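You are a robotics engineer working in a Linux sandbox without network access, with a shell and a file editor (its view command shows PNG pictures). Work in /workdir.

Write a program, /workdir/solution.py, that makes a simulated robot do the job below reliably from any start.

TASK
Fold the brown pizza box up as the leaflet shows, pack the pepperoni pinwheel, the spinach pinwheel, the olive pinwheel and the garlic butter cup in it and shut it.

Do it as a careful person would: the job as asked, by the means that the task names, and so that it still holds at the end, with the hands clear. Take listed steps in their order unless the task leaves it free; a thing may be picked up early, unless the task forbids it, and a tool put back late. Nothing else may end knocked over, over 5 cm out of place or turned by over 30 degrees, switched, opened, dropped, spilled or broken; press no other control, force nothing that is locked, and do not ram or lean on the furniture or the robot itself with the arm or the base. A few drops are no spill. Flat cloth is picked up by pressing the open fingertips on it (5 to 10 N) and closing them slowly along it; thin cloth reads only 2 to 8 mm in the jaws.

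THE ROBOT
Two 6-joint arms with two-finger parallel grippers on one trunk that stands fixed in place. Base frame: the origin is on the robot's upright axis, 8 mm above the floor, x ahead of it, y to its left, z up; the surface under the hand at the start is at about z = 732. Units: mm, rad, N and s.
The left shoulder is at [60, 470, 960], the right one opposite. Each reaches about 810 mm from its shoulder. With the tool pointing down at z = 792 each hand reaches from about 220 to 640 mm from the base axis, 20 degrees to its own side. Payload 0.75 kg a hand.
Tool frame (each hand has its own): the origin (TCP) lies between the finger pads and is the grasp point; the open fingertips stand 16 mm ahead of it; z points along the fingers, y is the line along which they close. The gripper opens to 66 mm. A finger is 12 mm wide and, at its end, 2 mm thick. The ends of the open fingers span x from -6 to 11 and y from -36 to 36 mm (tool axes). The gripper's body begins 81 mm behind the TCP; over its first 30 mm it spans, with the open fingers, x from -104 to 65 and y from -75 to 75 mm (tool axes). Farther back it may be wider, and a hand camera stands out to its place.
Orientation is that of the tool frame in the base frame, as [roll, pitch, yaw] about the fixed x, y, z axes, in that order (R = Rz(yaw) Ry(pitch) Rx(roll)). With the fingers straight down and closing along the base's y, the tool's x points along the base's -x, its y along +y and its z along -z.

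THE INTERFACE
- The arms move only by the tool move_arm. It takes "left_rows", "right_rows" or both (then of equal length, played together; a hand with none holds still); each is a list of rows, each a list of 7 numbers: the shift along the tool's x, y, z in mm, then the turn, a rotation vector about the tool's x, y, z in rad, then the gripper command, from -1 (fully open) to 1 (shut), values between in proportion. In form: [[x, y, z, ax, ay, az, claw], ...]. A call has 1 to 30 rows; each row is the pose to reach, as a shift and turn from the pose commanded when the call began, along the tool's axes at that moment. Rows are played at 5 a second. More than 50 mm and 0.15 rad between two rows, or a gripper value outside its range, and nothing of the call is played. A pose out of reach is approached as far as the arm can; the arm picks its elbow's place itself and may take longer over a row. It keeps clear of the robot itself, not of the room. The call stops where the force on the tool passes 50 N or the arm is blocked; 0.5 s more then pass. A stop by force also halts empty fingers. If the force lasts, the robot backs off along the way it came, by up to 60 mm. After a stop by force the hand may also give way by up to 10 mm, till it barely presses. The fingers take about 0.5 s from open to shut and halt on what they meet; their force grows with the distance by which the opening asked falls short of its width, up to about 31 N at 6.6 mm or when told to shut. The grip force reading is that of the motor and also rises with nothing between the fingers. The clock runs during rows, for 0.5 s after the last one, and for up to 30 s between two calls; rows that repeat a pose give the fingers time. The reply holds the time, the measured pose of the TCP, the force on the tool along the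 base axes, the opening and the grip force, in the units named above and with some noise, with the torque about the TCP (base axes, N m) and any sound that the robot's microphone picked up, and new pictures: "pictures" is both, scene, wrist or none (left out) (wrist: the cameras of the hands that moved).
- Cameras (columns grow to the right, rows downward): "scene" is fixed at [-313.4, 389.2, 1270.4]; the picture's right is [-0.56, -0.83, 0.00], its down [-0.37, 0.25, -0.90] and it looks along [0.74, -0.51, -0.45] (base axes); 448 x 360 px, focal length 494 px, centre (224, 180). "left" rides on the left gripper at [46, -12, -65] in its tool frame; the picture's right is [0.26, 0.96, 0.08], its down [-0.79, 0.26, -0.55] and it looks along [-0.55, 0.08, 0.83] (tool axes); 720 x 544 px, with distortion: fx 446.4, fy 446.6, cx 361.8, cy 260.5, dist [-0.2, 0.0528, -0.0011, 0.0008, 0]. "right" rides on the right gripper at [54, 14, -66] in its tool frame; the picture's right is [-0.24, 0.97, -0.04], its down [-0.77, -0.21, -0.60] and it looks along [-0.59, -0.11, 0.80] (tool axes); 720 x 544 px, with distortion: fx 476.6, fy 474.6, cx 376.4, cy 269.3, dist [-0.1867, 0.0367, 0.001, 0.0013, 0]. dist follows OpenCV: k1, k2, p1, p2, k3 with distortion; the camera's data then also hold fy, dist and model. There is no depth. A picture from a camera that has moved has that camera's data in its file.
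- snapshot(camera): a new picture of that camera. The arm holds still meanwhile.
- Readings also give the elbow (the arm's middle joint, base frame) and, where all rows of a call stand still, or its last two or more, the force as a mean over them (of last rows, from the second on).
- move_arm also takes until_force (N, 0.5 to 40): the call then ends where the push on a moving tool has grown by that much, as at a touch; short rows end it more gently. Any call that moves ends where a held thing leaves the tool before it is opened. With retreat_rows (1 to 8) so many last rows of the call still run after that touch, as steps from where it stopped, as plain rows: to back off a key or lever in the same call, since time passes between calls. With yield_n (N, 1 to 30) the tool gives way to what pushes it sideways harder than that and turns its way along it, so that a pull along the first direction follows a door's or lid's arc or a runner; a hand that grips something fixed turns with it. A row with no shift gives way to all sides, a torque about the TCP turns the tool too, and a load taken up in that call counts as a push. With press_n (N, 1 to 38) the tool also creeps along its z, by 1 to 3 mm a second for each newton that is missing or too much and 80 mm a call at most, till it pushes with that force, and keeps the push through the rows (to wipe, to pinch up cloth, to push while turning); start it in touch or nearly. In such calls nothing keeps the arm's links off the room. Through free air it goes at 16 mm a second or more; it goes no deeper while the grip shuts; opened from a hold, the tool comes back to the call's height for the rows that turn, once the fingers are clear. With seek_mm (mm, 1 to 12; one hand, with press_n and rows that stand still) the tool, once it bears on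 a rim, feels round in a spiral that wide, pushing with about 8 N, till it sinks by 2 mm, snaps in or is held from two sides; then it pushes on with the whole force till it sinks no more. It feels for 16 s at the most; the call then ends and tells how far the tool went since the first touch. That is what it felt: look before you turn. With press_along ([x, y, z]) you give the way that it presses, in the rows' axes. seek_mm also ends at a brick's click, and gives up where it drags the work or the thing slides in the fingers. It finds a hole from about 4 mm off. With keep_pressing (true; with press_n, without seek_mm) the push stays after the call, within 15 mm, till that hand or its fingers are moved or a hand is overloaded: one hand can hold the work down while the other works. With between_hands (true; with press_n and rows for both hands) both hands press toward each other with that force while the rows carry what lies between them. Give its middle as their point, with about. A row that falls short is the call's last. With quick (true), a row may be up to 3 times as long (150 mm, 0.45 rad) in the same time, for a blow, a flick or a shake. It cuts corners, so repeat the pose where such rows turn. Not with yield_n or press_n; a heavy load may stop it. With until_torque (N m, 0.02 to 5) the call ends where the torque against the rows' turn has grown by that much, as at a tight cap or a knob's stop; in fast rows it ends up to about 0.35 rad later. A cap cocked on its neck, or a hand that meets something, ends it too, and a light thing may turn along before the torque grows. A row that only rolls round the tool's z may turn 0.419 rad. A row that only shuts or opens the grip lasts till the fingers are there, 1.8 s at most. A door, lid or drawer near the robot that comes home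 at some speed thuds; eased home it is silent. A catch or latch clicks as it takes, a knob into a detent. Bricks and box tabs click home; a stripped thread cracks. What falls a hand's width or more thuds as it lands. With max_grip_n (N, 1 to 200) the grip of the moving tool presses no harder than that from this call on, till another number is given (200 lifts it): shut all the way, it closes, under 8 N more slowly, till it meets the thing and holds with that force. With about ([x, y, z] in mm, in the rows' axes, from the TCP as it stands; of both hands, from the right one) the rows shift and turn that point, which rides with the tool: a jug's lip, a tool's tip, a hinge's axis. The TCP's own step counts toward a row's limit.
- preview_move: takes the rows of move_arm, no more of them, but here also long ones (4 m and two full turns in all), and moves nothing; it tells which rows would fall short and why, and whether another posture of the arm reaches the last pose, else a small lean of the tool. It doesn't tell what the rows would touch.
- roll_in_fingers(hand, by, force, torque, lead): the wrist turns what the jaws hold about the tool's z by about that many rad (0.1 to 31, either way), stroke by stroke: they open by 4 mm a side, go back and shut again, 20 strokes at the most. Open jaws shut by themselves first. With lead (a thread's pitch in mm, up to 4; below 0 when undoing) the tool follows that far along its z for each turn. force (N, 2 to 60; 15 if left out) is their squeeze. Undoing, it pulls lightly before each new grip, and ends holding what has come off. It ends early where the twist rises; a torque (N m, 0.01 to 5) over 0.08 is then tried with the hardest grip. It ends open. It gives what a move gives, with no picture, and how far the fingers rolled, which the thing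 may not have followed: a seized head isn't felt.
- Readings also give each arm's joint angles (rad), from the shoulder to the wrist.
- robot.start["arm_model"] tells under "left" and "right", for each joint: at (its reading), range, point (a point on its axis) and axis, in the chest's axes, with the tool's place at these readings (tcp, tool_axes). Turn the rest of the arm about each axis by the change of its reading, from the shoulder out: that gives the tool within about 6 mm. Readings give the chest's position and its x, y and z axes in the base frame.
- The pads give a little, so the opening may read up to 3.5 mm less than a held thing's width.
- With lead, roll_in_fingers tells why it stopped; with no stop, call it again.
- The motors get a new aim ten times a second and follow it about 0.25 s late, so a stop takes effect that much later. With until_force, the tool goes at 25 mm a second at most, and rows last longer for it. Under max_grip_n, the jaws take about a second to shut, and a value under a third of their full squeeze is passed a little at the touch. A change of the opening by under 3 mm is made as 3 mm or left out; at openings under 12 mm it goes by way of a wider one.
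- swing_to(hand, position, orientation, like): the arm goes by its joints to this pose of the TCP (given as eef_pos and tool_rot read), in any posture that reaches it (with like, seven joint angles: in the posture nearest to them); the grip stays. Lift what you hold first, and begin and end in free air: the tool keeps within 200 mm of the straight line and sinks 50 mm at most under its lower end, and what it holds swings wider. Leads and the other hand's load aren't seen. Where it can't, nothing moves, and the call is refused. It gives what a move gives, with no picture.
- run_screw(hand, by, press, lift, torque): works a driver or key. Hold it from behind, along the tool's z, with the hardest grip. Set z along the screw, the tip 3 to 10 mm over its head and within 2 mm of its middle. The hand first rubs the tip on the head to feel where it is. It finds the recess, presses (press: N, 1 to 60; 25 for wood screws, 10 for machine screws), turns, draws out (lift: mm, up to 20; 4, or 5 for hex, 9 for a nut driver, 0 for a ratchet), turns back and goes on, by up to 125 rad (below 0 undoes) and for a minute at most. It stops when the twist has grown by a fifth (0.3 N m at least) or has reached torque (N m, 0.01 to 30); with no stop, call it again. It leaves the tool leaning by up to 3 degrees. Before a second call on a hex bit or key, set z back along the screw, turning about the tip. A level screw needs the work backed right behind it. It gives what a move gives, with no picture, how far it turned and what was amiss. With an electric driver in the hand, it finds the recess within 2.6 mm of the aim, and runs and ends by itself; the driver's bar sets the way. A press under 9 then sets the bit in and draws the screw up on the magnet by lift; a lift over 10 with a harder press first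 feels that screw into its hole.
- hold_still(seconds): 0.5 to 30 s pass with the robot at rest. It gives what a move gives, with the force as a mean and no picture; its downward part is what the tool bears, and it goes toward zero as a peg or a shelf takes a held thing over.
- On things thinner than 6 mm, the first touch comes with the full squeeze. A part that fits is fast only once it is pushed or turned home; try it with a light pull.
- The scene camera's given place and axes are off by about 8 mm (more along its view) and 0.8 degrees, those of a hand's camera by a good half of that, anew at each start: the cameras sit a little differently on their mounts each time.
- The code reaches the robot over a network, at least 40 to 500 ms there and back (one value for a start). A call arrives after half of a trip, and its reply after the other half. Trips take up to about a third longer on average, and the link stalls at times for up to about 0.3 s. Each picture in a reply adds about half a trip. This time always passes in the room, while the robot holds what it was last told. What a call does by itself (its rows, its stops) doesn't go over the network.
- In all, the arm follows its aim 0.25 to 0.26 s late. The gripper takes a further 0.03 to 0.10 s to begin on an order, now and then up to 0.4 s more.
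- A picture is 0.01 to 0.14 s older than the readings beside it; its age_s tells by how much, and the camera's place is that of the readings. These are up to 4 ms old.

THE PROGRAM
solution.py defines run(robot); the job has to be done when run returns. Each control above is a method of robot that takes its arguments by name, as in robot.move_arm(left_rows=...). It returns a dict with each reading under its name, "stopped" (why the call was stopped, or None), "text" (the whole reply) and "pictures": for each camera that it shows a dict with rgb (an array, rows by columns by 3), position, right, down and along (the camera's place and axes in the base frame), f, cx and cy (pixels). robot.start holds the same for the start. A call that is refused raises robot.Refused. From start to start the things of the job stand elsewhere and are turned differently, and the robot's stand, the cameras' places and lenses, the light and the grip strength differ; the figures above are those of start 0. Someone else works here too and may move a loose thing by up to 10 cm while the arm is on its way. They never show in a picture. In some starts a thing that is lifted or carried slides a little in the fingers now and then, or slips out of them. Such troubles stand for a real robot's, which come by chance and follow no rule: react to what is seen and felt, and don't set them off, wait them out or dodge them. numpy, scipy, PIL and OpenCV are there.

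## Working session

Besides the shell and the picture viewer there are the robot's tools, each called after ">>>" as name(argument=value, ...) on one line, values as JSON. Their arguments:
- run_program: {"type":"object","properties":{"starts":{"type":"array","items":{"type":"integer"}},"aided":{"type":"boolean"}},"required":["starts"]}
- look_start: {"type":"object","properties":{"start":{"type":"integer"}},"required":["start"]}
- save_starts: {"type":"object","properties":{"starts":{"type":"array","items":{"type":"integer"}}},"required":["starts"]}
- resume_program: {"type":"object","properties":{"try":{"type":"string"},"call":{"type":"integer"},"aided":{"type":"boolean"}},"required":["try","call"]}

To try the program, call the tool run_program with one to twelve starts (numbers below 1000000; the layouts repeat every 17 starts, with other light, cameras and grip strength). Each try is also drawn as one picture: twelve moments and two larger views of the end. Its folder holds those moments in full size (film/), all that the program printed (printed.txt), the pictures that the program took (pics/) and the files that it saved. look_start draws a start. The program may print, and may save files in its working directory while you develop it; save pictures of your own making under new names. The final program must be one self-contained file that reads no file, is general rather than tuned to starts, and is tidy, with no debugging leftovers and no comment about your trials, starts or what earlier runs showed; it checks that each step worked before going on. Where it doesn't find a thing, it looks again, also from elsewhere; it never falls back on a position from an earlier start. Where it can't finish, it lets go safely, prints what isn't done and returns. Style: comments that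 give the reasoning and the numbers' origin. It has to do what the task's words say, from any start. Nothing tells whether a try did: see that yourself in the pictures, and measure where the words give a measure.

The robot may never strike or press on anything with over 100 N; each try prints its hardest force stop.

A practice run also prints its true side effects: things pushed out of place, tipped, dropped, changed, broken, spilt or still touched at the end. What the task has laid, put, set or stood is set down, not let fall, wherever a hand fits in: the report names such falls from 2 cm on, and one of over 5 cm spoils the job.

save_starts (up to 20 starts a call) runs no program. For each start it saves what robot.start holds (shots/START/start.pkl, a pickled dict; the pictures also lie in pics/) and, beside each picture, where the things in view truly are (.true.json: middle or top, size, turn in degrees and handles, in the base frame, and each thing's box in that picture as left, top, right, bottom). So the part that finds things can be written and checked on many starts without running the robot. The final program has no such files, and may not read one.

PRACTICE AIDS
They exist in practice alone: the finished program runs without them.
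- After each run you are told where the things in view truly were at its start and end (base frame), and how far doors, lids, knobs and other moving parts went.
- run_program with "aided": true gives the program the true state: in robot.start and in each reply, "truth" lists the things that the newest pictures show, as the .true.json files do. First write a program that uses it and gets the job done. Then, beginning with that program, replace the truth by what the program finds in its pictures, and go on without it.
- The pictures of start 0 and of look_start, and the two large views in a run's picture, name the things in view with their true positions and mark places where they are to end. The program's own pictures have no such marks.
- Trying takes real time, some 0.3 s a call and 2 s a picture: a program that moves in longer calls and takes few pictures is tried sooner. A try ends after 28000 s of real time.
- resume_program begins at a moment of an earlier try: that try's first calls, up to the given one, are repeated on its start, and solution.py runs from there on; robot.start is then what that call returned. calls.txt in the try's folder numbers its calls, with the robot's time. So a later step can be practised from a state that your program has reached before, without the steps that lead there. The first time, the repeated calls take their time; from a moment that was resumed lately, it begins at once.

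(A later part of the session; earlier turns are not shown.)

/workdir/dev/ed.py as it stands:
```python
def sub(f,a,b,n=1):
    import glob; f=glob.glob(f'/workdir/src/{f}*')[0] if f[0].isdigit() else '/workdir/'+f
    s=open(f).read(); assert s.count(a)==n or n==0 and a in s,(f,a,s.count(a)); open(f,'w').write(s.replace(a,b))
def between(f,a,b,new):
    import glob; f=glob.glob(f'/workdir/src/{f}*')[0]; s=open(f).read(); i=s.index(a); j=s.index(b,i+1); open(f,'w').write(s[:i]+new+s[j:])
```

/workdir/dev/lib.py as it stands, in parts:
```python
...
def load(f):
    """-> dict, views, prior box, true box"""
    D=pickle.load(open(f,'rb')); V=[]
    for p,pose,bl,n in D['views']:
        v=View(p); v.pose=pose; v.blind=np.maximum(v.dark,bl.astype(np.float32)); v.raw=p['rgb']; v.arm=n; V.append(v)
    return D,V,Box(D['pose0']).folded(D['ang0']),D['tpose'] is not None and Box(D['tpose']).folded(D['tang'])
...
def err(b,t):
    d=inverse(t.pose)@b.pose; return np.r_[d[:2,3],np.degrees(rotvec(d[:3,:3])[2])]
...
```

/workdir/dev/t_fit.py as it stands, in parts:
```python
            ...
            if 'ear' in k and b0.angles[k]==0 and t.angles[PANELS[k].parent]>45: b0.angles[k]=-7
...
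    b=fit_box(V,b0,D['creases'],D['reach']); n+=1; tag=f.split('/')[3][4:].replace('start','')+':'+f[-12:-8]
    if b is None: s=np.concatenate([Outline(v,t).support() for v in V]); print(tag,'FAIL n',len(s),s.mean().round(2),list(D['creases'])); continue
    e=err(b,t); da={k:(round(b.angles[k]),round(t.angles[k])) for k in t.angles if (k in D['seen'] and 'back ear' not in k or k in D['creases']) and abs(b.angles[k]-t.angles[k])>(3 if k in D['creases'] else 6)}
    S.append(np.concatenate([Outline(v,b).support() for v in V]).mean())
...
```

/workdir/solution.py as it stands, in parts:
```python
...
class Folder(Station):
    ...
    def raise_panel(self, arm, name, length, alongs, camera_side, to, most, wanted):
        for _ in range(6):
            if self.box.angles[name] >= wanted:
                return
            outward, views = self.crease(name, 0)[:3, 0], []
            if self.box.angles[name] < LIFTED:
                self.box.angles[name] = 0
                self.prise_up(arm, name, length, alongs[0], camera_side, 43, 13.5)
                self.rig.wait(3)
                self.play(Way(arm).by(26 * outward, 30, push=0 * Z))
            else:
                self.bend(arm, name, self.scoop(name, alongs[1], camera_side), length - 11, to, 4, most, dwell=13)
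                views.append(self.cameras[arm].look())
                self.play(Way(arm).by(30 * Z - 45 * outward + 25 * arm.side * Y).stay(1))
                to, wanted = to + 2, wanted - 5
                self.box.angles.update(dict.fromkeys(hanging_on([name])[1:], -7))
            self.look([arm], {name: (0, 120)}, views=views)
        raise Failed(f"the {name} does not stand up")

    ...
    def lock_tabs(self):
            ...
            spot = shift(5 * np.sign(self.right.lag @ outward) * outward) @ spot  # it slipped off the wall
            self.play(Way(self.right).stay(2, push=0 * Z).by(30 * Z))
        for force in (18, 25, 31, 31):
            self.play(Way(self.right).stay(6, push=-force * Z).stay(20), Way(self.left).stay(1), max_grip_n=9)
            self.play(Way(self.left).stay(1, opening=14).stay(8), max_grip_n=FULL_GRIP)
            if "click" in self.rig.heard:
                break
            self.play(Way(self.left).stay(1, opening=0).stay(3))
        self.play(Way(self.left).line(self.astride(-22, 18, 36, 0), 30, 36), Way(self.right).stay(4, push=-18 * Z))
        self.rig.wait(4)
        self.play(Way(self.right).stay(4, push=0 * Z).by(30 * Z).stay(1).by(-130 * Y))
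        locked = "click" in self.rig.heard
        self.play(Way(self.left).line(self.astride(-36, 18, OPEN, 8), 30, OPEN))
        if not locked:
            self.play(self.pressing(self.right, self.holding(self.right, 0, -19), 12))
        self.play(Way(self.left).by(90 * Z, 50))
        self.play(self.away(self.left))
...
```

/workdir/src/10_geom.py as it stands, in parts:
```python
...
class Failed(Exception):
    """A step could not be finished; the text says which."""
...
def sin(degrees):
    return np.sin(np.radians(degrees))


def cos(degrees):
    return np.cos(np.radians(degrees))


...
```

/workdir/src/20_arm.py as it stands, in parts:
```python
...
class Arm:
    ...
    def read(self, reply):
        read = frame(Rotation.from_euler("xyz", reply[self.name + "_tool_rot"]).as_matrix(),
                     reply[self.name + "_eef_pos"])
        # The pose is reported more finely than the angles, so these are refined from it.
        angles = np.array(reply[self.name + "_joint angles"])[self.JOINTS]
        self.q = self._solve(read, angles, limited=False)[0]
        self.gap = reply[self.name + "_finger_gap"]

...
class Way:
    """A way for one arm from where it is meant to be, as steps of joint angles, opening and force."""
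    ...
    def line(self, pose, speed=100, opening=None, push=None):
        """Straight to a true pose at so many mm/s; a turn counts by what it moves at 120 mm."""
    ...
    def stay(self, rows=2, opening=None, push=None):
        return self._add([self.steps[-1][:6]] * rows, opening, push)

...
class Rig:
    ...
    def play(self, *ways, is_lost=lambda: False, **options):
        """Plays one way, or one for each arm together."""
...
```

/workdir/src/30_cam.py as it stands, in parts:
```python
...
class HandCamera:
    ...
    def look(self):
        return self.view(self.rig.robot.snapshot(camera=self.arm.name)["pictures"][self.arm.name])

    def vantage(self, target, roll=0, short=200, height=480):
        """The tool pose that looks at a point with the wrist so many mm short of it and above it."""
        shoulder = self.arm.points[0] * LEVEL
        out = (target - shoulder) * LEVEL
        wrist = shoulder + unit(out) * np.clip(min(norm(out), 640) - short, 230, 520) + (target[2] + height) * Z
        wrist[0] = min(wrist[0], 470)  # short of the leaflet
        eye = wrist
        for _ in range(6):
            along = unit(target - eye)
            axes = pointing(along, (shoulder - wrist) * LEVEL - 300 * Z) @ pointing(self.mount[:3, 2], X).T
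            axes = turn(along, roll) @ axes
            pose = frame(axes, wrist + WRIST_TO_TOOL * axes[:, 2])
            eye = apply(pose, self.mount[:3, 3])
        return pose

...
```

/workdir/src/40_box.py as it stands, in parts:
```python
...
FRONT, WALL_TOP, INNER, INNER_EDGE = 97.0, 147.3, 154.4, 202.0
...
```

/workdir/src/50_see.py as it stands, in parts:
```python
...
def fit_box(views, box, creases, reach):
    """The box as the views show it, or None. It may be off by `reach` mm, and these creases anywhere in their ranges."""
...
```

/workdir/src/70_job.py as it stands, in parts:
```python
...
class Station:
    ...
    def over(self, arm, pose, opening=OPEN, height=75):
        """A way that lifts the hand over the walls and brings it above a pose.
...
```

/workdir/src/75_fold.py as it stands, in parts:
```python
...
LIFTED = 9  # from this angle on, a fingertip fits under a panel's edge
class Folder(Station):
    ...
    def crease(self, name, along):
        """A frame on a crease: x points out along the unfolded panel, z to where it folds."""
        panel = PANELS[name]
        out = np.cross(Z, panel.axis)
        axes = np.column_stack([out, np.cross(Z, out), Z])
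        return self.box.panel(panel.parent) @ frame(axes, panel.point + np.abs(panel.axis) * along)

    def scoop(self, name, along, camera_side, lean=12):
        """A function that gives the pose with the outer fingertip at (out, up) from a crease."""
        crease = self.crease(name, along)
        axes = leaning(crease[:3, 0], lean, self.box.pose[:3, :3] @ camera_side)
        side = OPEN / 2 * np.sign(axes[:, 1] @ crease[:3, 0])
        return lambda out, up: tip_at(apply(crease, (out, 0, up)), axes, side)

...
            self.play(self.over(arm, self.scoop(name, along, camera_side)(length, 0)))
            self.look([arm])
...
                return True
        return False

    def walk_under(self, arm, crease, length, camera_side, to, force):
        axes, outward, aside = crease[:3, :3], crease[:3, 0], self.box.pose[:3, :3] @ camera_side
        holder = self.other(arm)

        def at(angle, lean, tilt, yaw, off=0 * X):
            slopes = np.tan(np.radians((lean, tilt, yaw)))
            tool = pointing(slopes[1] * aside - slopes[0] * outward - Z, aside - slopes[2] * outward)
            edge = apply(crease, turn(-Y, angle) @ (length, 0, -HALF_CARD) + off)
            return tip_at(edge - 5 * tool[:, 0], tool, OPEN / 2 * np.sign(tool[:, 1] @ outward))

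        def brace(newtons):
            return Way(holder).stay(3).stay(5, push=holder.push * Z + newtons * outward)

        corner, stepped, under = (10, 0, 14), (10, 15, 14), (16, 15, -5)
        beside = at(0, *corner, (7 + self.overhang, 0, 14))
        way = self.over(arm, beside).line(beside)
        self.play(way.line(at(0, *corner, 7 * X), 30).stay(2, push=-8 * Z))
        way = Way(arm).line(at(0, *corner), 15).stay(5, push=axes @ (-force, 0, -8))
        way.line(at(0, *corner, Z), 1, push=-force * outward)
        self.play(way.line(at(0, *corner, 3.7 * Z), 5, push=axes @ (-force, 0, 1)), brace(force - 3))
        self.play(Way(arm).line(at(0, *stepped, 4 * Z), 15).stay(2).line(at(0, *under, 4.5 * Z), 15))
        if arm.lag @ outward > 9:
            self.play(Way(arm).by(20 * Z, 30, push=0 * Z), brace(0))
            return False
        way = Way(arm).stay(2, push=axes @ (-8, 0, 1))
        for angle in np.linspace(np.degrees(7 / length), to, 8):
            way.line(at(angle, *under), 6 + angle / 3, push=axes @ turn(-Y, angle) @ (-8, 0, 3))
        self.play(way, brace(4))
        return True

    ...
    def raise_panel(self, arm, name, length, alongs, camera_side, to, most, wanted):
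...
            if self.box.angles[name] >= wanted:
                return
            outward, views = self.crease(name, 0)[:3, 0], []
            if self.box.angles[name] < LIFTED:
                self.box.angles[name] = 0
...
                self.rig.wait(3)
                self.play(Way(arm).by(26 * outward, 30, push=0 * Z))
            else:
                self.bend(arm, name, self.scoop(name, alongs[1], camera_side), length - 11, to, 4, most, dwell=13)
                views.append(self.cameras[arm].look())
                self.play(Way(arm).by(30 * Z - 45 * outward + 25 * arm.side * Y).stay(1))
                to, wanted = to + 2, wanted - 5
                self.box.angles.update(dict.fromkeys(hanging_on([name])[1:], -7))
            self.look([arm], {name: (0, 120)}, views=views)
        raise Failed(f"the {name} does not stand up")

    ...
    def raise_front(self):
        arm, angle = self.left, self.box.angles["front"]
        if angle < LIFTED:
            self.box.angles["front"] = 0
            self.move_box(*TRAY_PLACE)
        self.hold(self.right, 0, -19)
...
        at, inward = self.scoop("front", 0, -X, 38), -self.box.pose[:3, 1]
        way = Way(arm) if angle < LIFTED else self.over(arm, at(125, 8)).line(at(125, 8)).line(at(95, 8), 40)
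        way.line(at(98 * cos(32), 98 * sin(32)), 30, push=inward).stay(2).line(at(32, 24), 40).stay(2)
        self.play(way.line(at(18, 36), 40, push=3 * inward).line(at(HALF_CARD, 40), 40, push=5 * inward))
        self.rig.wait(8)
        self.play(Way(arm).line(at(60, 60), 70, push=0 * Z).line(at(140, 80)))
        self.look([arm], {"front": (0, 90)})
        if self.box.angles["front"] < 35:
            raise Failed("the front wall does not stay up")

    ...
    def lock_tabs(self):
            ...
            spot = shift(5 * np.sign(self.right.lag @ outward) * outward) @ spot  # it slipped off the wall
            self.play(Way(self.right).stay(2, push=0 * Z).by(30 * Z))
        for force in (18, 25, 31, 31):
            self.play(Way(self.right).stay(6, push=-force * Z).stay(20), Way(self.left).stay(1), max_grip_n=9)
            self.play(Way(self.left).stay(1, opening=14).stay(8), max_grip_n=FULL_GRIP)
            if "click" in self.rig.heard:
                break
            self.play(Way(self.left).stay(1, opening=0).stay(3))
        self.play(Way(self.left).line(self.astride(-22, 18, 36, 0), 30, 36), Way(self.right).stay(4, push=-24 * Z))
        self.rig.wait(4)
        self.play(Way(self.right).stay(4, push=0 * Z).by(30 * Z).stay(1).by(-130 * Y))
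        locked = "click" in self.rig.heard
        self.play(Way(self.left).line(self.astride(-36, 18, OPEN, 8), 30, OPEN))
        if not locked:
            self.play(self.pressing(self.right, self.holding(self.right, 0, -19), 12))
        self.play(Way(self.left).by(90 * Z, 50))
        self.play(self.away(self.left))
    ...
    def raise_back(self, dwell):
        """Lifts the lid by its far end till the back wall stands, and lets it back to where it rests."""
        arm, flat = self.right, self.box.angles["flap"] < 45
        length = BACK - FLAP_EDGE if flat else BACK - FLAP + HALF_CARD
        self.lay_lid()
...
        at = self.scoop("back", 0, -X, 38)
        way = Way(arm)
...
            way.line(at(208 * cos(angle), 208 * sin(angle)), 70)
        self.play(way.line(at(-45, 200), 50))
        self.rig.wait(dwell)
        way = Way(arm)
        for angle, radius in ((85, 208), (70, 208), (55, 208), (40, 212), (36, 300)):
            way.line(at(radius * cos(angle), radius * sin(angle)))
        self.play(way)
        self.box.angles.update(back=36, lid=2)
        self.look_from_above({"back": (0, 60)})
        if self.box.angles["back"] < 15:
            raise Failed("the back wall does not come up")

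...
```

```bash
cd /workdir && grep -n "tints" src/*.py | head -3; python3 - <<'EOF'
exec(open('/workdir/dev/ed.py').read())
between('75','    def prise_up(','    def walk_under(','''    def prise_up(self, arm, name, length, along, camera_side, to, forces):
        """Lifts the edge of a panel that lies flat on the table, `length` from its crease; tells if that worked."""
        for force in forces:
            self.play(self.over(arm, self.scoop(name, along, camera_side)(length, 0)))
            self.look([arm])
            if self.walk_under(arm, self.crease(name, along), length, camera_side, to, force):
                return True
        return False

''')
sub('75','''        for _ in range(6):
            if self.box.angles[name] >= wanted:''','''        for force in (13.5, 15, 16.5, 18, 18, 18, 18, 18):
            if self.box.angles[name] >= wanted:''')
sub('75','''                self.prise_up(arm, name, length, alongs[0], camera_side, 43, 13.5)
''','''                self.prise_up(arm, name, length, alongs[0], camera_side, 43, [force])
''')
sub('75','''        if angle < LIFTED:
            self.prise_up(arm, "front", INNER_EDGE - FRONT, 0, -X, 20, 11.5)
''','''        if angle < LIFTED and not self.prise_up(arm, "front", INNER_EDGE - FRONT, 0, -X, 20, (11.5, 13, 14.5, 16)):
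            raise Failed("the finger keeps slipping off the front wall")
''')
between('75','''        self.prise_up(arm, "back"''','''        self.play(way.line(at(-45, 200), 50))''','''        if not self.prise_up(arm, "back", length, 0, -X, np.degrees((16 if flat else 28) / length), (9, 10.5, 12, 13.5)):
            raise Failed("the finger keeps slipping off the lid")
        at = self.scoop("back", 0, -X, 38)
        way = Way(arm)
        for angle, radius in ((13, length - 6), (24, length - 12), (34, 208)):
            way.line(at(radius * cos(angle), radius * sin(angle)), 35, push=0 * Z).stay(1)
        for angle in range(42, 99, 8):
            way.line(at(208 * cos(angle), 208 * sin(angle)), 70)
''')
sub('75','Way(self.right).stay(4, push=-18 * Z))','Way(self.right).stay(4, push=-24 * Z))')
s=open('/workdir/dev/t_fit.py').read()
s=s.replace("    b=fit_box(V,b0","""    if '/058' in f and b0.angles['far side']==90 and b0.angles['top']!=90:
        b0.angles['far side']=85
        for k in ('far front ear','near front ear'):
            if b0.angles[k]>30: b0.angles[k]=84
    b=fit_box(V,b0""").replace("if (k in D['seen'] or k in D['creases']) and","if (k in D['seen'] and 'back ear' not in k or k in D['creases']) and")
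open('/workdir/dev/t_fit.py','w').write(s)
EOF
cat dev/ed.py; sed -n '/def prise_up/,/def walk_under/p;/def raise_back/,/def lay_lid/p' src/75_fold.py
cat > /tmp/t1.py <<'EOF'
exec(open('/workdir/dev/lib.py').read())
for f in sorted(glob.glob('/workdir/runs/05[378]*/w*_box.pkl')+glob.glob('/workdir/runs/04[789]*/w*_box.pkl')):
    import os
    D=pickle.load(open(f,'rb'))
    if list(D['creases'])!=['back'] or D['ang0']['flap']>45: continue
    D,V,b0,t=load(f); b=fit_box(V,b0,{'back':(0,60),'flap':(0,40)},D['reach'])
    print(f[14:],len(V),b and [(round(b.angles[k]),round(t.angles[k])) for k in ('back','lid','flap')],b and err(b,t))
EOF
python3 /tmp/t1.py
```

```text
src/30_cam.py:38:        self.tints = np.dstack([redness / 0.125, self.warmth / 0.27])
src/50_see.py:28:        step = self.view.at(self.view.tints, inside) - self.view.at(self.view.tints, outside)
src/50_see.py:45:        tints, blind = sample(self.view.tints, line), sample(self.view.blind, line, 1) > 0
def sub(f,a,b,n=1):
    import glob; f=glob.glob(f'/workdir/src/{f}*')[0] if f[0].isdigit() else '/workdir/'+f
    s=open(f).read(); assert s.count(a)==n or n==0 and a in s,(f,a,s.count(a)); open(f,'w').write(s.replace(a,b))
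def between(f,a,b,new):
    import glob; f=glob.glob(f'/workdir/src/{f}*')[0]; s=open(f).read(); i=s.index(a); j=s.index(b,i+1); open(f,'w').write(s[:i]+new+s[j:])
    def prise_up(self, arm, name, length, along, camera_side, to, forces):
        """Lifts the edge of a panel that lies flat on the table, `length` from its crease; tells if that worked."""
        for force in forces:
            self.play(self.over(arm, self.scoop(name, along, camera_side)(length, 0)))
            self.look([arm])
            if self.walk_under(arm, self.crease(name, along), length, camera_side, to, force):
                return True
        return False

    def walk_under(self, arm, crease, length, camera_side, to, force):
    def raise_back(self, dwell):
        """Lifts the lid by its far end till the back wall stands, and lets it back to where it rests."""
        arm, flat = self.right, self.box.angles["flap"] < 45
        length = BACK - FLAP_EDGE if flat else BACK - FLAP + HALF_CARD
        self.lay_lid()
        if not self.prise_up(arm, "back", length, 0, -X, np.degrees((16 if flat else 28) / length), (9, 10.5, 12, 13.5)):
            raise Failed("the finger keeps slipping off the lid")
        at = self.scoop("back", 0, -X, 38)
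        way = Way(arm)
        for angle, radius in ((13, length - 6), (24, length - 12), (34, 208)):
            way.line(at(radius * cos(angle), radius * sin(angle)), 35, push=0 * Z).stay(1)
        for angle in range(42, 99, 8):
            way.line(at(208 * cos(angle), 208 * sin(angle)), 70)
        self.play(way.line(at(-45, 200), 50))
        self.rig.wait(dwell)
        way = Way(arm)
        for angle, radius in ((85, 208), (70, 208), (55, 208), (40, 212), (36, 300)):
            way.line(at(radius * cos(angle), radius * sin(angle)))
        self.play(way)
        self.box.angles.update(back=36, lid=2)
        self.look_from_above({"back": (0, 60)})
        if self.box.angles["back"] < 15:
            raise Failed("the back wall does not come up")

    def lay_lid(self):
047_start107/w0352_box.pkl 1 None None
048_start102/w0369_box.pkl 1 None None
048_start102/w0371_box.pkl 1 [(27, 25), (-2, 0), (1, 1)] [ 1.7 -1.7 -0.2]
053_start133/w0377_box.pkl 1 None None
057_start126/w0453_box.pkl 1 None None
057_start126/w0455_box.pkl 2 None None
057_start126/w0457_box.pkl 3 None None
057_start126/w0468_box.pkl 2 [(10, 5), (31, 37), (8, 1)] [-0.3 -1.9 -0.2]
057_start126/w0492_box.pkl 2 None None
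057_start126/w0496_box.pkl 4 [(18, 1), (0, 22), (58, 46)] [-0.8 -1.9 -0.3]
057_start126/w0500_box.pkl 6 [(18, 1), (0, 22), (57, 46)] [-0.4 -1.5 -0.3]
058_start120/w0455_box.pkl 1 None None
058_start121/w0405_box.pkl 1 [(32, 32), (-2, -1), (3, 1)] [ 0.7  0.  -0.2]
058_start122/w0420_box.pkl 1 None None
058_start126/w0429_box.pkl 1 [(35, 33), (-1, 1), (2, 1)] [ 0.  -0.2 -0.4]
058_start126/w0431_box.pkl 2 [(35, 33), (-1, 1), (1, 1)] [-0.2 -0.4 -0.3]
058_start131/w0521_box.pkl 1 None None
058_start132/w0404_box.pkl 1 [(35, 33), (0, 2), (16, 15)] [ 0.9 -1.8 -0.4]
```

```bash
cd /workdir && (timeout 560 python3 dev/t_fit.py '058_start12[12]' > /tmp/f1.txt &) ; timeout 560 python3 dev/t_fit.py '058_start12[06]' > /tmp/f2.txt; sleep 15; cat /tmp/f1.txt /tmp/f2.txt | cut -c1-160
```

```text
121:0247 FAIL n 27 0.9 []
121:0267 [-0.6 -0.9 -0.4] 0.98 {'far side': (86, 76)}
121:0280 [ 0.5 -1.2 -0.1] 0.98 {'far side': (86, 76)}
121:0427 [ 2.2 -2.   0. ] 0.99 {'far wing': (13, 16)}
121:0453 [  0.5 -10.2  -0.3] 0.80 {}
121:0474 [ 0.5 -2.5 -0.2] 0.97 {'near wing': (10, 13)}
121:0494 [ 2.3 -2.5 -0.2] 0.96 {'far wing': (97, 90)}
121:0520 FAIL n 25 0.97 ['flap']
122:0207 FAIL n 7 0.92 []
122:0265 FAIL n 11 0.79 []
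122:0316 FAIL n 20 0.95 ['far back ear']
122:0318 [ 1.2 -1.3 -0.1] 0.97 {'far back ear': (96, 91)}
122:0348 [-2.6  4.1 -0.2] 0.94 {}
122:0388 [ 1.3 -1.4  0.1] 1.00 {'top': (90, 84)}
122:0393 [ 0.6 -1.3  0. ] 0.99 {'top': (90, 84)}
122:0397 [ 0.7 -1.8  0.1] 0.98 {'top': (90, 84)}
122:0402 [ 0.4 -1.6  0. ] 0.98 {'top': (90, 84)}
122:0407 [ 0.6 -1.3  0.3] 0.97 {'top': (90, 84)}
122:0410 [ 2.8 -2.2 -0. ] 1.00 {'top': (90, 84)}
122:0420 [-0.5 -0.8 -0.1] 0.97 {'top': (90, 84)}
122:0431 [ 1.8 -0.8  0. ] 0.95 {'top': (90, 84)}
122:0435 [ 3.2 -1.6 -0.4] 1.00 {'top': (90, 84)}
122:0442 [ 1.3 -1.8  0.5] 0.99 {'top': (90, 84)}
122:0459 [ 2.4 -2.5  0. ] 0.99 {'top': (90, 84)}
122:0465 [ 0.7 -2.4 -0.5] 0.89 {'top': (90, 84)}
122:0470 [ 0.6 -1.5 -0.1] 0.99 {'top': (90, 84)}
122:0474 [ 0.4 -1.5 -0. ] 0.99 {'top': (90, 84)}
122:0479 [ 0.1 -1.6 -0. ] 0.94 {'top': (90, 84)}
122:0484 [ 1.4 -0.7 -0.2] 0.94 {'top': (90, 84)}
122:0488 [ 0.1 -2.9 -0.1] 1.00 {'top': (90, 84)}
122:0495 [ 1.7 -4.4 -0.2] 0.99 {'top': (90, 84), 'near wing': (11, 15)}
122:0513 [ 2.5 -3.1 -0.2] 0.97 {'top': (90, 84)}
122:0519 [ 0.6 -1.8  0. ] 0.94 {'top': (90, 84)}
122:0524 [ 0.6 -1.5 -0.1] 0.97 {'top': (90, 84)}
122:0528 [ 0.4 -1.6 -0. ] 0.94 {'top': (90, 84)}
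122:0533 [ 0.7 -1.5  0. ] 0.96 {'top': (90, 84)}
122:0537 [ 0.4 -1.7  0.1] 0.94 {'top': (90, 84)}
122:0542 [ 0.6 -1.2  0. ] 0.94 {'top': (90, 84)}
122:0546 [ 0.3 -1.5  0.1] 0.94 {'top': (90, 84)}
122:0551 [ 0.6 -1.5  0. ] 0.94 {'top': (90, 84)}
122:0555 [ 0.6 -1.7  0.1] 0.94 {'top': (90, 84)}
122:0560 [ 0.7 -1.5  0. ] 0.94 {'top': (90, 84)}
122:0565 [ 1.6 -0.4 -0. ] 0.90 {'top': (90, 84)}
122:0568 [ 0.4 -2.1  0.4] 1.00 {'top': (90, 84)}
122:0575 FAIL n 25 0.81 ['flap']
122:0577 [-0.4 -0.6 -0. ] 0.98 {'top': (90, 84), 'flap': (15, 23)}
122:0596 [ 0.5 -2.2  0.3] 1.00 {'top': (90, 84)}
122:0602 [ 0.6 -1.4  0. ] 0.94 {'top': (90, 84)}
122:0607 [ 1.2 -1.6 -0. ] 0.91 {'top': (90, 84)}
122:0611 [ 0.8 -1.5 -0. ] 0.93 {'top': (90, 84)}
122:0616 [ 0.6 -1.2 -0.1] 0.93 {'top': (90, 84)}
122:0621 [ 0.8 -1.7  0.2] 0.97 {'top': (90, 84)}
122:0624 [ 2.3 -1.6  0. ] 1.00 {'top': (90, 84)}
122:0634 [ 0.  -0.3  0.1] 0.96 {'top': (90, 84)}
122:0710 [ 0.8 -1.1 -0.2] 0.98 {'top': (90, 84)}
122:0738 [ 1.1 -0.3  0. ] 0.99 {'top': (90, 84), 'lid': (88, 92)}
138 looks 0.4s each support pct [0.65, 0.92, 0.97]
120:0184 FAIL n 25 1.0 []
120:0219 [ 0.2 -0.8 -0.3] 0.90 {'far side': (88, 84)}
120:0234 FAIL n 16 0.89 []
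120:0287 FAIL n 16 0.92 []
120:0307 [ 0.5 -0.3 -0. ] 1.00 {'far side': (85, 78)}
120:0309 [ 1.7 -0.3 -0. ] 0.95 {'far front ear': (84, 79)}
120:0323 [ 0.3 -0.9  0.1] 0.91 {'far side': (85, 78)}
120:0345 [1.4 1.  0.1] 0.98 {'far side': (85, 77)}
120:0358 [ 2.9 -1.  -0.7] 0.91 {'far side': (85, 77), 'near back ear': (96, 92)}
120:0364 [ 1.9 -1.7 -0.3] 0.86 {'far side': (85, 77)}
120:0477 [ 1.  -1.5  0.3] 0.99 {'far wing': (14, 17)}
126:0209 FAIL n 29 0.99 []
126:0260 FAIL n 15 0.19 []
126:0280 [ 0.2 -0.3 -0. ] 0.86 {'far front ear': (84, 80)}
126:0282 [ 0.7 -0.   0.2] 0.94 {'far front ear': (84, 80)}
126:0296 [ 0.8 -0.1  0.2] 0.87 {'near front ear': (86, 82)}
126:0317 [-0.3  0.7  0.3] 0.97 {'far side': (85, 78)}
126:0330 [ 1.3  0.7 -0.6] 0.98 {'far side': (85, 78)}
126:0336 FAIL n 41 0.67 []
126:0345 [-1.2  0.2  0.2] 0.94 {'far side': (85, 78)}
126:0453 [ 1.8 -0.6 -0.1] 0.98 {'far wing': (12, 16)}
126:0473 [ 1.  -0.9 -0. ] 0.95 {'far wing': (86, 90)}
126:0716 [ 0.2 -1.  -0.3] 0.99 {'lid': (88, 93)}
132 looks 0.4s each support pct [0.62, 0.82, 0.96]
```

```bash
cd /workdir && python3 - <<'EOF'
exec(open('/workdir/dev/ed.py').read())
sub('75','camera_side, 43, [force])','camera_side, 50, [force])')
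EOF
./mk all; cat mock | head -30; (CMD=18 ./mock 2>&1 | tail -40 | cut -c1-170)
```

```text
#!/usr/bin/env python3
"""Runs the built solution.py's STEPS on a kinematic mock; prints reach failures and least clearances per play()."""
import sys,pickle,inspect
exec(open('/workdir/solution.py').read())
from scipy.spatial import cKDTree
class MR:
    mock=1; n=0; Refused=KeyError; start=pickle.load(open('/workdir/shots/7/start.pkl','rb'))
    def say(s,t): pass
    def hold_still(s,**k): return s.start
    def snapshot(s,**k): return s.start
def cloud(gap):
    B=(((-33,33),(-75,75),(-110,-81)),((42,65),(-25,25),(-82,-58)),((-104,-55),(-22,22),(-135,-93)),((-30,30),(-25,25),(-230,-110)))
    P=[(x,y,z) for b in B for x in np.linspace(*b[0],6) for y in np.linspace(*b[1],11) for z in np.linspace(*b[2],7)]
    F=[(x,s*(gap/2+y),16.2-k) for s in(1,-1) for k in np.linspace(0,95,20) for x in np.linspace(max(-30,-2-.34*k-.5*max(0,k-40)),min(22,8+.22*k),4) for y in (min(5,.09*k),min(24,2+.38*k))]
    return np.array(P),np.array(F)
class M(Dev):
    def let_go(s): raise
    def survey_blank(s,h): return Job.survey_blank(s,h)
    def find_piece(s,*a): pass
    def search_food(s,*a): return s.food or [vec(x,y,s.table) for x,y in FOOD]
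    def prise_up(s,arm,name,*a): super().prise_up(arm,name,*a); s.box.angles[name]=48 if name=='front' else 5 if name=='back' else 20
    def mplay(s,*ways,**k):
        n=max(len(w.steps) for w in ways); m=dict(hands=999,bench=999,table=999,box=999,leaf=999,elbow=9,wrist=9,roll=0); touch=set()
        for w in ways: w.arm.command=w.arm.read_pose(w.steps[0][:6])
        cm={w.arm:Rig._commands(w,n) for w in ways}; m['cmd']=999
        for i in range(n):
            for a in cm:
                if i: a.cq=cm[a][i,:6]
            for w in ways: st=w.steps[min(i,len(w.steps)-1)]; a=w.arm; a.q=a.aim=st[:6]; a.opening=st[6]; a.gap=max(st[6],50*(inspect.stack(0)[1].function=='carry')); a.push=st[7:]
            C=[]
   carry:1513 bring:1569 {'leaf': -48.77} 
   carry:1523 bring:1569 {'leaf': -44.5} 
   carry:1523 bring:1569 {'leaf': -27.6} 
   carry:1512 bring:1569 {'hands': 0.12, 'cmd': 0.22} 
   carry:1513 bring:1569 {'hands': 0.82, 'cmd': 0.52} 
   carry:1523 bring:1569 {'hands': 0.19, 'cmd': 0.48} 
   carry:1523 bring:1569 {'hands': 0.75, 'cmd': 0.48} 
   carry:1512 bring:1569 {'hands': 0.17, 'cmd': 0.22} 
   carry:1513 bring:1569 {'hands': 0.65, 'cmd': 0.7} 
   carry:1523 bring:1569 {'hands': 0.65, 'cmd': 0.58} 
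   carry:1523 bring:1569 {'hands': 0.21, 'cmd': 0.08} 
   carry:1523 bring:1569 {'wrist': 0.22} 
   carry:1528 bring:1569 {'wrist': 0.22} 
   carry:1512 bring:1569 {'leaf': -59.11} 
   carry:1513 bring:1569 {'leaf': -59.11} 
   carry:1523 bring:1569 {'leaf': -55.66} 
   carry:1523 bring:1569 {'leaf': -37.25} 
   carry:1512 bring:1569 {'hands': 0.29, 'cmd': 0.12} 
   carry:1513 bring:1569 {'hands': 0.76, 'cmd': 0.22} 
   carry:1523 bring:1569 {'hands': 0.13, 'cmd': 0.11} 
   carry:1523 bring:1569 {'hands': 0.13, 'cmd': 0.11} centre 
   view_from:938 survey_blank:948 {'wrist': 0.19} 
   survey_blank:945 survey_blank:18 {'wrist': 0.17} fside 
   bend:1140 raise_panel:1162 {'hands': 26.67} l:fFE l:fS 
   bend:1144 raise_panel:1162 {'hands': 26.67} 
   bend:1148 raise_panel:1162 {'hands': 26.67} nside 
   walk_under:1104 prise_up:1084 {'roll': 2.88} 
   walk_under:1107 prise_up:1084 {'roll': 2.88} l:nS 
   walk_under:1108 prise_up:1084 {'roll': 2.86} l:nS 
   bend:1140 raise_panel:1162 {'hands': 21.53} l:nFE l:nS 
   bend:1144 raise_panel:1162 {'hands': 21.53} 
   bend:1148 raise_panel:1162 {'hands': 21.53} fears 
   bend:1140 fold_ear:1186 {'roll': 2.88} l:nFE bears 
   bend:1140 fold_ear:1186 {'hands': 27.03, 'leaf': 0.27} l:fFE l:nFE r:fBE 
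   bend:1144 fold_ear:1186 {'hands': 27.03} l:fFE l:nFE 
   bend:1148 fold_ear:1186 {'hands': 27.03} l:fFE l:nFE 
   bend:1140 fold_ear:1186 {'hands': 27.03, 'roll': 2.87} l:fFE l:nFE r:nBE 
   bend:1144 fold_ear:1186 {'hands': 27.03} l:fFE l:nFE 
   bend:1148 fold_ear:1186 {'hands': 27.03} l:fFE l:nFE front   FAILED the finger keeps slipping off the front wall []
seconds 518.2
```

```bash
cd /workdir && cat src/80_pack.py src/60_food.py src/10_geom.py
```

```text
# --------------------------------------------------------------------------- carrying the food

PIECES = 4
GENTLE_GRIP = 2
GRIP_HEIGHT = 14


class Packer(Folder):
    """Finds the food, takes it out of the way and packs it."""

    food = ()

    def search_food(self, enough, views=()):
        """Looks over the table from one place after another till what is found is enough."""
        views = list(views)
        for arm, x, y, roll in [(self.left, x, y, roll) for roll in (0, 70) for y in (120, 330) for x in (320, 540)] \
                + [(self.right, x, -120, 0) for x in (320, 540)]:
            found = find_food(views, self.box) if views else []
            if enough(found):
                return found
            self.play(self.away(self.other(arm)))
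            views += self.view_from(arm, vec(x, y, self.table), roll)
        found = find_food(views, self.box)
        if not enough(found):
            raise Failed("not all the food is to be seen")
        return found

    def find_piece(self, arm, index, grasp):
        """Brings a piece's place up to date: from just behind its grasp, else from higher up, else from all round."""
        foot, others = self.food[index], self.others(index)

        def unclaimed(found):
            return [seen for seen in found if all(norm(seen - other) > 30 for other in others)]

        self.play(self.away(self.other(arm)))
        self.play(self.over(arm, grasp @ shift((20, 0, -60)), height=65))
        views = [self.cameras[arm].look()]
        found = find_food(views, self.box)
        if not any(norm(seen - foot) < 25 for seen in found):
            found = self.search_food(unclaimed, views + self.view_from(arm, foot, 0, 120, 400))
            self.play(self.away(self.other(arm)))
        self.food[index] = min(unclaimed(found), key=lambda seen: norm(seen - foot))

    def others(self, index):
        return self.food[:index] + self.food[index + 1:]

    def room(self, pose, index):
        """How far the open hand keeps from the other pieces and from the walls, up to what is ample."""
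        points = apply(pose, np.vstack([finger_hull(1, OPEN), finger_hull(-1, OPEN), HAND]))
        low = points[points[:, 2] < self.table + 30]
        gaps = [norm((low - other) * LEVEL).min() - FOOD_RADIUS for other in self.others(index)]
        for name in ("far side", "near side", "front", "inner", "far back ear", "near back ear"):
            if self.box.angles[name] > 45:
                local = apply(inverse(self.box.panel(name)), points)
                heights = local[PANELS[name].outside_by(local) < 3, 2]
                if len(heights):
                    gaps.append(max(heights.min(), -heights.max()) - HALF_CARD)
        return min(gaps + [5])

    def grasps(self, arm, index):
        """Tool poses that take a piece by its sides: those with room first, and of these the most upright."""
        point, found = self.food[index] + GRIP_HEIGHT * Z, []
        inward = unit((arm.points[0] - point) * LEVEL)
        for lean in (0, 8, -8, 16, -16, 24, 30, 37):
            for yaw in (0, 25, -25, 50, -50, 75, -75):
                back = turn(Z, yaw) @ inward
                axes = leaning(back, lean, back)
                pose = frame(axes, point - axes @ vec(3, 0, 6))
                if clear_of_bench(pose) and all(arm.reaches(shift(up * Z - 6 * inward) @ pose) for up in (0, 60)):
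                    found.append(pose)
        return sorted(found, key=lambda pose: -self.room(pose, index))

    def route(self, grasp, place):
        """The poses from a grasp to its place: just over the other food, and higher only at the walls."""
        low, high = 32 * Z, 64 * Z
        move, spin = place[:3, 3] - grasp[:3, 3], rotvec(place[:3, :3] @ grasp[:3, :3].T)
        if self.box.angles["front"] > 45:
            for part in np.linspace(0, 1, 50):
                pose = frame(rot(spin * part) @ grasp[:3, :3], grasp[:3, 3] + move * part)
                if PANELS["floor"].outside_by(apply(inverse(self.box.pose), pose[:3, 3])) < 65:
                    return [shift(low) @ grasp, shift(low) @ pose, shift(high) @ pose, shift(high) @ place, place]
        return [shift(low) @ grasp, shift(low) @ place, place]

    def plan_carry(self, arm, index, targets):
        """A grasp, the route from it and the first free target that it can be taken to; or None."""
        source, grasps = self.food[index], self.grasps(arm, index)
        for target in targets:
            if any(norm(target - other) < 2 * FOOD_RADIUS for other in self.others(index)):
                continue
            before, after = (np.degrees(np.arctan2(*(p - arm.points[0])[1::-1])) for p in (source, target))
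            for grasp in grasps:
                places = [shift(target - source - Z) @ hinge(source, Z, after - before + extra) @ grasp
                          for extra in (0, 15, -15, 30, -30, 45, -45, 60, -60)]
                for place in sorted(filter(clear_of_bench, places), key=lambda pose: -self.room(pose, index)):
                    with suppress(Failed):
                        route, way = self.route(grasp, place), Way(arm).swing(grasp)
                        first = len(way.steps)
                        for pose in route:
                            way.line(pose, 300)
                        if min(step[4] for step in way.steps[first:]) > 0.2:  # a straight wrist would spin round
                            return grasp, route, target
        return None

    def carry(self, arm, grasp, route):
        """Takes a piece along a route and sets it down. Gives the pose where the hand parted from it."""
        self.play(self.over(arm, grasp, height=64).line(shift(25 * Z) @ grasp, 60).line(grasp, 40))
        self.play(Way(arm).stay(1, opening=0).stay(4), max_grip_n=GENTLE_GRIP)
        width = arm.gap

        def is_lost():
            return arm.gap < max(35, width - 6)

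        try:
            for pose in route:
                if not is_lost():
                    level = abs(pose[2, 3] - Way(arm).end[2, 3]) < 15
                    self.play(Way(arm).line(pose, 150 if level else 45), is_lost=is_lost)
        except Failed:  # the piece goes back to where it lay, rather than being let fall
            self.rig.anchor()
            self.play(self.over(arm, grasp, 0, 65).line(grasp, 45), is_lost=is_lost)
        parted = Way(arm).end
        self.play(Way(arm).stay(1, opening=OPEN).stay(2).line(self.lifted(parted, 70)))
        return parted

    def draw_nearer(self, index, force):
        """Draws a piece that lies just out of reach toward the nearer arm, under a light touch on its top."""
        source = self.food[index]
        arm = min(self.arms, key=lambda arm: norm(arm.points[0] - source))
        inward = unit((arm.points[0] - source) * LEVEL)

        def touch(nearer, lean):
            return tip_at(self.food[index] + nearer * inward + (21 + 5 * sin(lean)) * Z, leaning(inward, lean, inward))

        lean = next((lean for lean in (20, 32, 38, 44, 50) if arm.reaches(touch(4, lean))), 0)
        if lean <= 20:
            raise Failed("a piece lies where neither hand can take it")
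        self.find_piece(arm, index, touch(12, lean - 10))
        if norm(self.food[index] - source) < 8:
            self.play(self.pressing(arm, touch(12, lean), force, 12).line(touch(57, lean - 14), 20),
                      max_grip_n=FULL_GRIP)
            self.food[index] = source + 35 * inward
            self.find_piece(arm, index, touch(0, lean - 14))

    def bring(self, index, targets):
        """Takes a piece to one of these places; what only the right hand reaches is first put between the hands."""
        between = [vec(x, y, self.table) for y in (20, 70, 120, 250) for x in (370, 450)]
        between = [p for p in between if apply(inverse(self.box.pose), p)[1] > FRONT + 70
                   and all(norm(p - other) > 76 for other in self.others(index))]
        for tries in range(10):
            source = self.food[index]
            if any(norm((source - target) * LEVEL) < 10 for target in targets):
                return
            arm, plan = self.left, self.plan_carry(self.left, index, targets)
            if plan is None:
                arm, plan = self.right, self.plan_carry(self.right, index, between)
            if plan is None:
                self.draw_nearer(index, min(2 + tries, 5))
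                continue
            grasp, route, target = plan
            self.find_piece(arm, index, grasp)
            moved = self.food[index] - source
            if norm(moved) < 8:
                parted = self.carry(arm, shift(moved) @ grasp, [shift(moved) @ route[0]] + route[1:])
                self.food[index] = apply(parted, TIP) * LEVEL + target[2] * Z
                self.find_piece(arm, index, parted)
        raise Failed("a piece does not stay in the hand")

    def clear_table(self):
        self.food = self.search_food(lambda found: len(found) >= PIECES, () if self.food else self.surveys[0][1])[:PIECES]
        self.food.sort(key=lambda foot: -foot[1])
        for index in range(PIECES):
            self.bring(index, [vec(x, y, self.table) for y in (395, 478) for x in (570, 490, 410)])
        self.play(*(self.away(arm) for arm in self.arms), max_grip_n=FULL_GRIP)

    def pack(self):
        self.food.sort(key=lambda foot: foot[1])
        for index in range(PIECES):
            self.bring(index, apply(self.box.pose, [(x, y, HALF_CARD) for y in (-41, 29) for x in (35, -35)]))
        self.look_from_above()
        self.food = self.search_food(lambda found: len(found) >= PIECES,
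                                     self.view_from(self.left, self.box.pose[:3, 3], 0, 120, 400))
        inside = [foot for foot in self.food if PANELS["floor"].outside_by(apply(inverse(self.box.pose), foot)) < 0]
        if len(inside) < PIECES:
            raise Failed("not all the food is in the box")


# --------------------------------------------------------------------------- seeing the food

# The pinwheels and the cup are 47 to 56 mm across and 19 to 23 mm high, with a rounded edge.
FOOD_RADIUS, FOOD_TOP = 28, 18


def compass(count):
    angles = np.arange(count) * 360 / count
    return np.column_stack([cos(angles), sin(angles), 0 * angles])


def roundness(view, feet):
    """How much like a warm, patterned, round thing each place on the table looks; NaN where out of sight."""
    outward, tops = compass(12), feet[:, None] + FOOD_TOP * Z
    # On the side toward the camera the outline is the thing's foot, elsewhere its top.
    beyond = tops + 33 * outward
    beyond[..., 2] -= FOOD_TOP * (dot(outward, beyond - view.pose[:3, 3]) < 0)
    crust = np.max([view.at(view.warmth, tops + radius * outward) for radius in (15, 18.5, 22)], 0)
    steps = np.clip((crust - view.at(view.warmth, beyond)) / 0.4, -1, 1)
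    pattern = np.clip(view.at(view.busy, tops + 8 * outward) / BUSY, 0, 1)
    seen = np.isfinite(steps + pattern)
    step, pattern = (np.where(seen, values, 0).sum(1) / np.maximum(seen.sum(1), 1) for values in (steps, pattern))
    return np.where(seen.sum(1) >= 9, step * (0.5 + 0.5 * pattern), np.nan)


def fit_round(view, foot):
    """Fits a circle to the far edge of a piece's top: its foot, its radius, and the share of the edge on it."""
    outward, radii = compass(48), np.arange(11, 39, 0.5)
    radius, share = 0, 0
    for _ in range(2):
        top = foot + FOOD_TOP * Z
        warmth = view.at(view.warmth, top + outward[:, None] * radii[:, None])
        # The spiral has edges too, but beyond the true edge nothing is warm again.
        beyond = np.fmax.accumulate(warmth[:, :4:-1], 1)[:, ::-1]
        offset, height = peak(np.nan_to_num(warmth[:, :-5] - beyond))
        usable = (dot(outward, top + 30 * outward - view.pose[:3, 3]) > -0.3 * norm((top - view.pose[:3, 3])[:2])) & np.isfinite(warmth[:, 20:42]).all(1)
        if usable.sum() < 14:
            return foot, 0, 0
        reach, rays = (radii.mean() + offset / 2)[usable], outward[usable, :2]
        fit = least_squares(lambda x: np.r_[norm(rays * reach[:, None] - x[:2]) - x[2], 0.2 * (x[2] - 24)], [0, 0, 24],
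                            loss="cauchy", f_scale=0.8)
        foot, radius = foot + (*fit.x[:2], 0), fit.x[2]
        share = np.mean((np.abs(fit.fun[:-1]) < 1) & (height[usable] > 0.15))
    return foot, radius, share


def find_food(views, box):
    """The feet of the pieces that the views show, on the table or on the box."""
    feet = np.mgrid[190:720:5, -330:560:5].reshape(2, -1).T
    feet = np.column_stack([feet, np.full(len(feet), box.pose[2, 3] - HALF_CARD)])
    feet[PANELS["floor"].outside_by(apply(inverse(box.pose), feet)) < 0, 2] += 2 * HALF_CARD
    looks = np.array([roundness(view, feet) for view in views])
    scores, found = np.nansum(looks, 0) / np.maximum(np.isfinite(looks).sum(0), 1), []
    for _ in range(16):
        best = scores.argmax()
        if scores[best] < 0.35:
            break
        # The drawings on the leaflet are brown too, but not round.
        fits = [(*fit_round(view, feet[best]), view) for view, look in zip(views, looks[:, best]) if look > 0.3]
        fits = [(foot, view) for foot, radius, share, view in fits if share > 0.65 and 18 < radius < 31]
        if fits:
            # From most nearly above, the piece's height matters least.
            foot = max(fits, key=lambda fit: unit(fit[1].pose[:3, 3] - fit[0])[2])[0]
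            if all(norm(foot - other) > 35 for other in found):
                found.append(foot)
        scores[norm(feet - feet[best]) < (40 if fits else 15)] = 0
    return found


import itertools
import re
from contextlib import suppress

import cv2
import numpy as np
from scipy.optimize import least_squares
from scipy.spatial.transform import Rotation

HANDS = ("left", "right")
X, Y, Z = np.eye(3)
LEVEL = X + Y  # as a factor, it drops the height


class Failed(Exception):
    """A step could not be finished; the text says which."""


# --------------------------------------------------------------------------- geometry

def vec(*values):
    return np.array(values, float)


def unit(v):
    return v / (np.linalg.norm(v, axis=-1, keepdims=True) + 1e-12)


def dot(a, b):
    return (a * b).sum(-1)


def norm(v):
    return np.linalg.norm(v, axis=-1)


def sin(degrees):
    return np.sin(np.radians(degrees))


def cos(degrees):
    return np.cos(np.radians(degrees))


def rot(rotvec):
    return cv2.Rodrigues(np.asarray(rotvec, float))[0]


def turn(axis, degrees):
    return rot(np.asarray(axis, float) * np.radians(degrees))


def rotvec(matrix):
    return Rotation.from_matrix(matrix).as_rotvec()


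def frame(axes=np.eye(3), origin=(0, 0, 0)):
    """A rigid pose as a 4 x 4 matrix."""
    pose = np.eye(4)
    pose[:3, :3], pose[:3, 3] = axes, origin
    return pose


def shift(by):
    return frame(origin=by)


def inverse(pose):
    return frame(pose[:3, :3].T, -pose[:3, :3].T @ pose[:3, 3])


def apply(pose, points):
    return np.asarray(points, float) @ pose[:3, :3].T + pose[:3, 3]


def nudge(change):
    """A small pose change from three shifts in mm and three turns in mrad."""
    return frame(rot(change[3:6] / 1000), change[:3])


def hinge(point, axis, degrees):
    """The turn about a line."""
    axes = turn(axis, degrees)
    return frame(axes, point - axes @ point)


def pointing(along, camera_side):
    """Tool axes with the fingers along one direction and the camera toward another."""
    z = unit(np.asarray(along, float))
    y = unit(np.cross(z, camera_side))
    return np.column_stack([np.cross(y, z), y, z])
```

```bash
cd /workdir && python3 - <<'EOF'
exec(open('/workdir/dev/ed.py').read())
sub('mock',"5 if name=='back' else 20","5 if name=='back' else 20; return True")
EOF
sed -n 30,80p mock | cut -c1-260; ./mk fside-open; (CMD=18 timeout 550 ./mock 2>&1 | grep -v "bend:\|walk_under" | tail -20 | cut -c1-150); ./mk all
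```

```text
            C=[]
            for a in (s.left,s.right):
                P,F=(apply(a.pose(),c) for c in cloud(a.gap)); J=a._chain(a.q)[1]; fore=np.vstack([np.linspace(J[2],J[4],12)+d*22 for d in np.r_[np.eye(3),-np.eye(3)]]); P=np.vstack([P,fore]); A=np.vstack([P,F]); C.append(A)
                m['bench']=min(m['bench'],np.maximum(A[:,0]-175,A[:,2]-850).min()); m['table']=min(m['table'],P[:,2].min()-s.table)
                m['leaf']=min(m['leaf'],np.maximum((515+2*s.outward+.72*(A[:,2]-s.table)-A[:,0])*.8,A[:,1]-0).min())
                if any(w.arm is a for w in ways): m['elbow']=min(m['elbow'],a.q[2]); m['wrist']=min(m['wrist'],a.q[4]); m['roll']=max(m['roll'],abs(a.q[5]),abs(a.q[3]))
                for nm,pn in PANELS.items():
                    l=apply(inverse(s.box.panel(nm)),F)
                    if nm!='floor' and np.hypot(np.maximum(pn.outside_by(l),0),l[:,2]).min()<6: touch.add(a.name[0]+':'+AB.get(nm,nm))
                    l=apply(inverse(s.box.panel(nm)),P); m['box']=min(m['box'],np.hypot(np.maximum(pn.outside_by(l),0),l[:,2]).min())
            m['hands']=min(m['hands'],cKDTree(C[0]).query(C[1])[0].min())
            K=[apply(a.pose(getattr(a,'cq',a.q)),np.vstack(cloud(a.gap))) for a in (s.left,s.right)]
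            if norm(K[0].mean(0)-K[1].mean(0))<350: m['cmd']=min(m['cmd'],*(cKDTree(p).query(q)[0].min() for p,q in ((K[0],K[1]),(K[0],C[1]),(C[0],K[1]))))
        lim=dict(cmd=float(os.environ.get('CMD',25)),hands=28,bench=10,table=25,box=12,leaf=5,elbow=.42,wrist=.25); bad={k:round(float(v),2) for k,v in m.items() if (v>2.85 if k=='roll' else v<lim[k])}
        s.rows+=n+4; s.rig.reply=dict(s.rig.reply,clock=s.rig.reply['clock']+99); s.rig.heard+='click'*(k.get('max_grip_n')==9)
        if bad or touch and '-t' in sys.argv: print('\n  ',*[f'{f.function}:{f.lineno}' for f in inspect.stack(0)[1:3]],bad or '',*sorted(touch),end=' ')
fit_box=lambda v,b,*a:b; calibrate=lambda *a:0; borne_out=lambda *a,**k:True; HandCamera.look=lambda s:type('V',(),dict(camera=s))
FOOD=[(299,-93),(568,-145),(553,-27),(377,-7)]
j=M(MR()); j.play=j.rig.play=j.mplay; j.rig.wait=lambda *a,**k:0; j.rows=0; S=dict(zip(KEYS,j.steps())); j.surveys=[(0,[])]
if STATE:
    j.restore(pickle.loads(base64.b64decode(STATE[0][3])))
    for a in j.cameras: a.q=a.aim; a.gap=a.opening
else:
    j.box=Box(frame(turn(Z,1),(431,-347,735))); j.outward=float(sys.argv[1]) if sys.argv[1:2] and sys.argv[1][0]!='-' else 0
    L=[int(a[2:]) for a in sys.argv if a[:2]=='-l']
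    if L:
        import json,glob; T={t['name']:t for f in glob.glob(f'/workdir/shots/{L[0]}/pics/*.true.json') for t in json.load(open(f))['things']}
        b=T['brown pizza box']; j.box=Box(frame(turn(Z,b['yaw']-180),b['centre'])); j.outward=max(0,b['centre'][0]-412)
        FOOD=[t['centre'][:2] for k,t in T.items() if 'pinw' in k or 'cup' in k]; FOOD+=[(300,150),(470,200)][:4-len(FOOD)]; print('LAYOUT',L,b['centre'],b['yaw'])
for st in STEPS:
    if st=='begin': continue
    print(st,end=' ')
    try: S[st][1]() if st in S else globals()[st](j)
    except Failed as e: print('  FAILED',e,[(f.name,f.lineno) for f in traceback.extract_tb(sys.exc_info()[2])[1:-1]]); break
print('seconds',j.rows/5)
fside 
   raise_front:1212 <module>:62 {'box': 7.19} l:far tab l:front l:inner l:top r:fBE r:nBE roll 
   roll_over:1252 <module>:62 {'hands': 26.44} l:fFE l:inner l:top r:fBE r:nBE 
   roll_over:1254 <module>:62 {'box': 0.91} l:fFE l:far tab l:front l:inner l:top 
   roll_over:1255 <module>:62 {'box': 0.05} l:fFE l:far tab l:front l:inner back 
   lay_lid:1328 crease_back:1340 {'box': 0.26} r:flap r:lid 
   lay_lid:1330 crease_back:1340 {'box': 1.37} r:flap fwing 
   slide:1036 move_box:1060 {'box': 0.14} l:back l:fBE l:nBE r:flap r:lid seconds 828.6
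```

```bash
cd /workdir && ./mk all && tail -4 solution.py | cut -c1-200
```

```text
BASE=0
STATE=None
STEPS=['begin', 'clear', 'centre', 'fside', 'nside', 'fears', 'bears', 'front', 'roll', 'back', 'fwing', 'nwing', 'flap', 'open', 'pack', 'shut']
NORETRY=False
```

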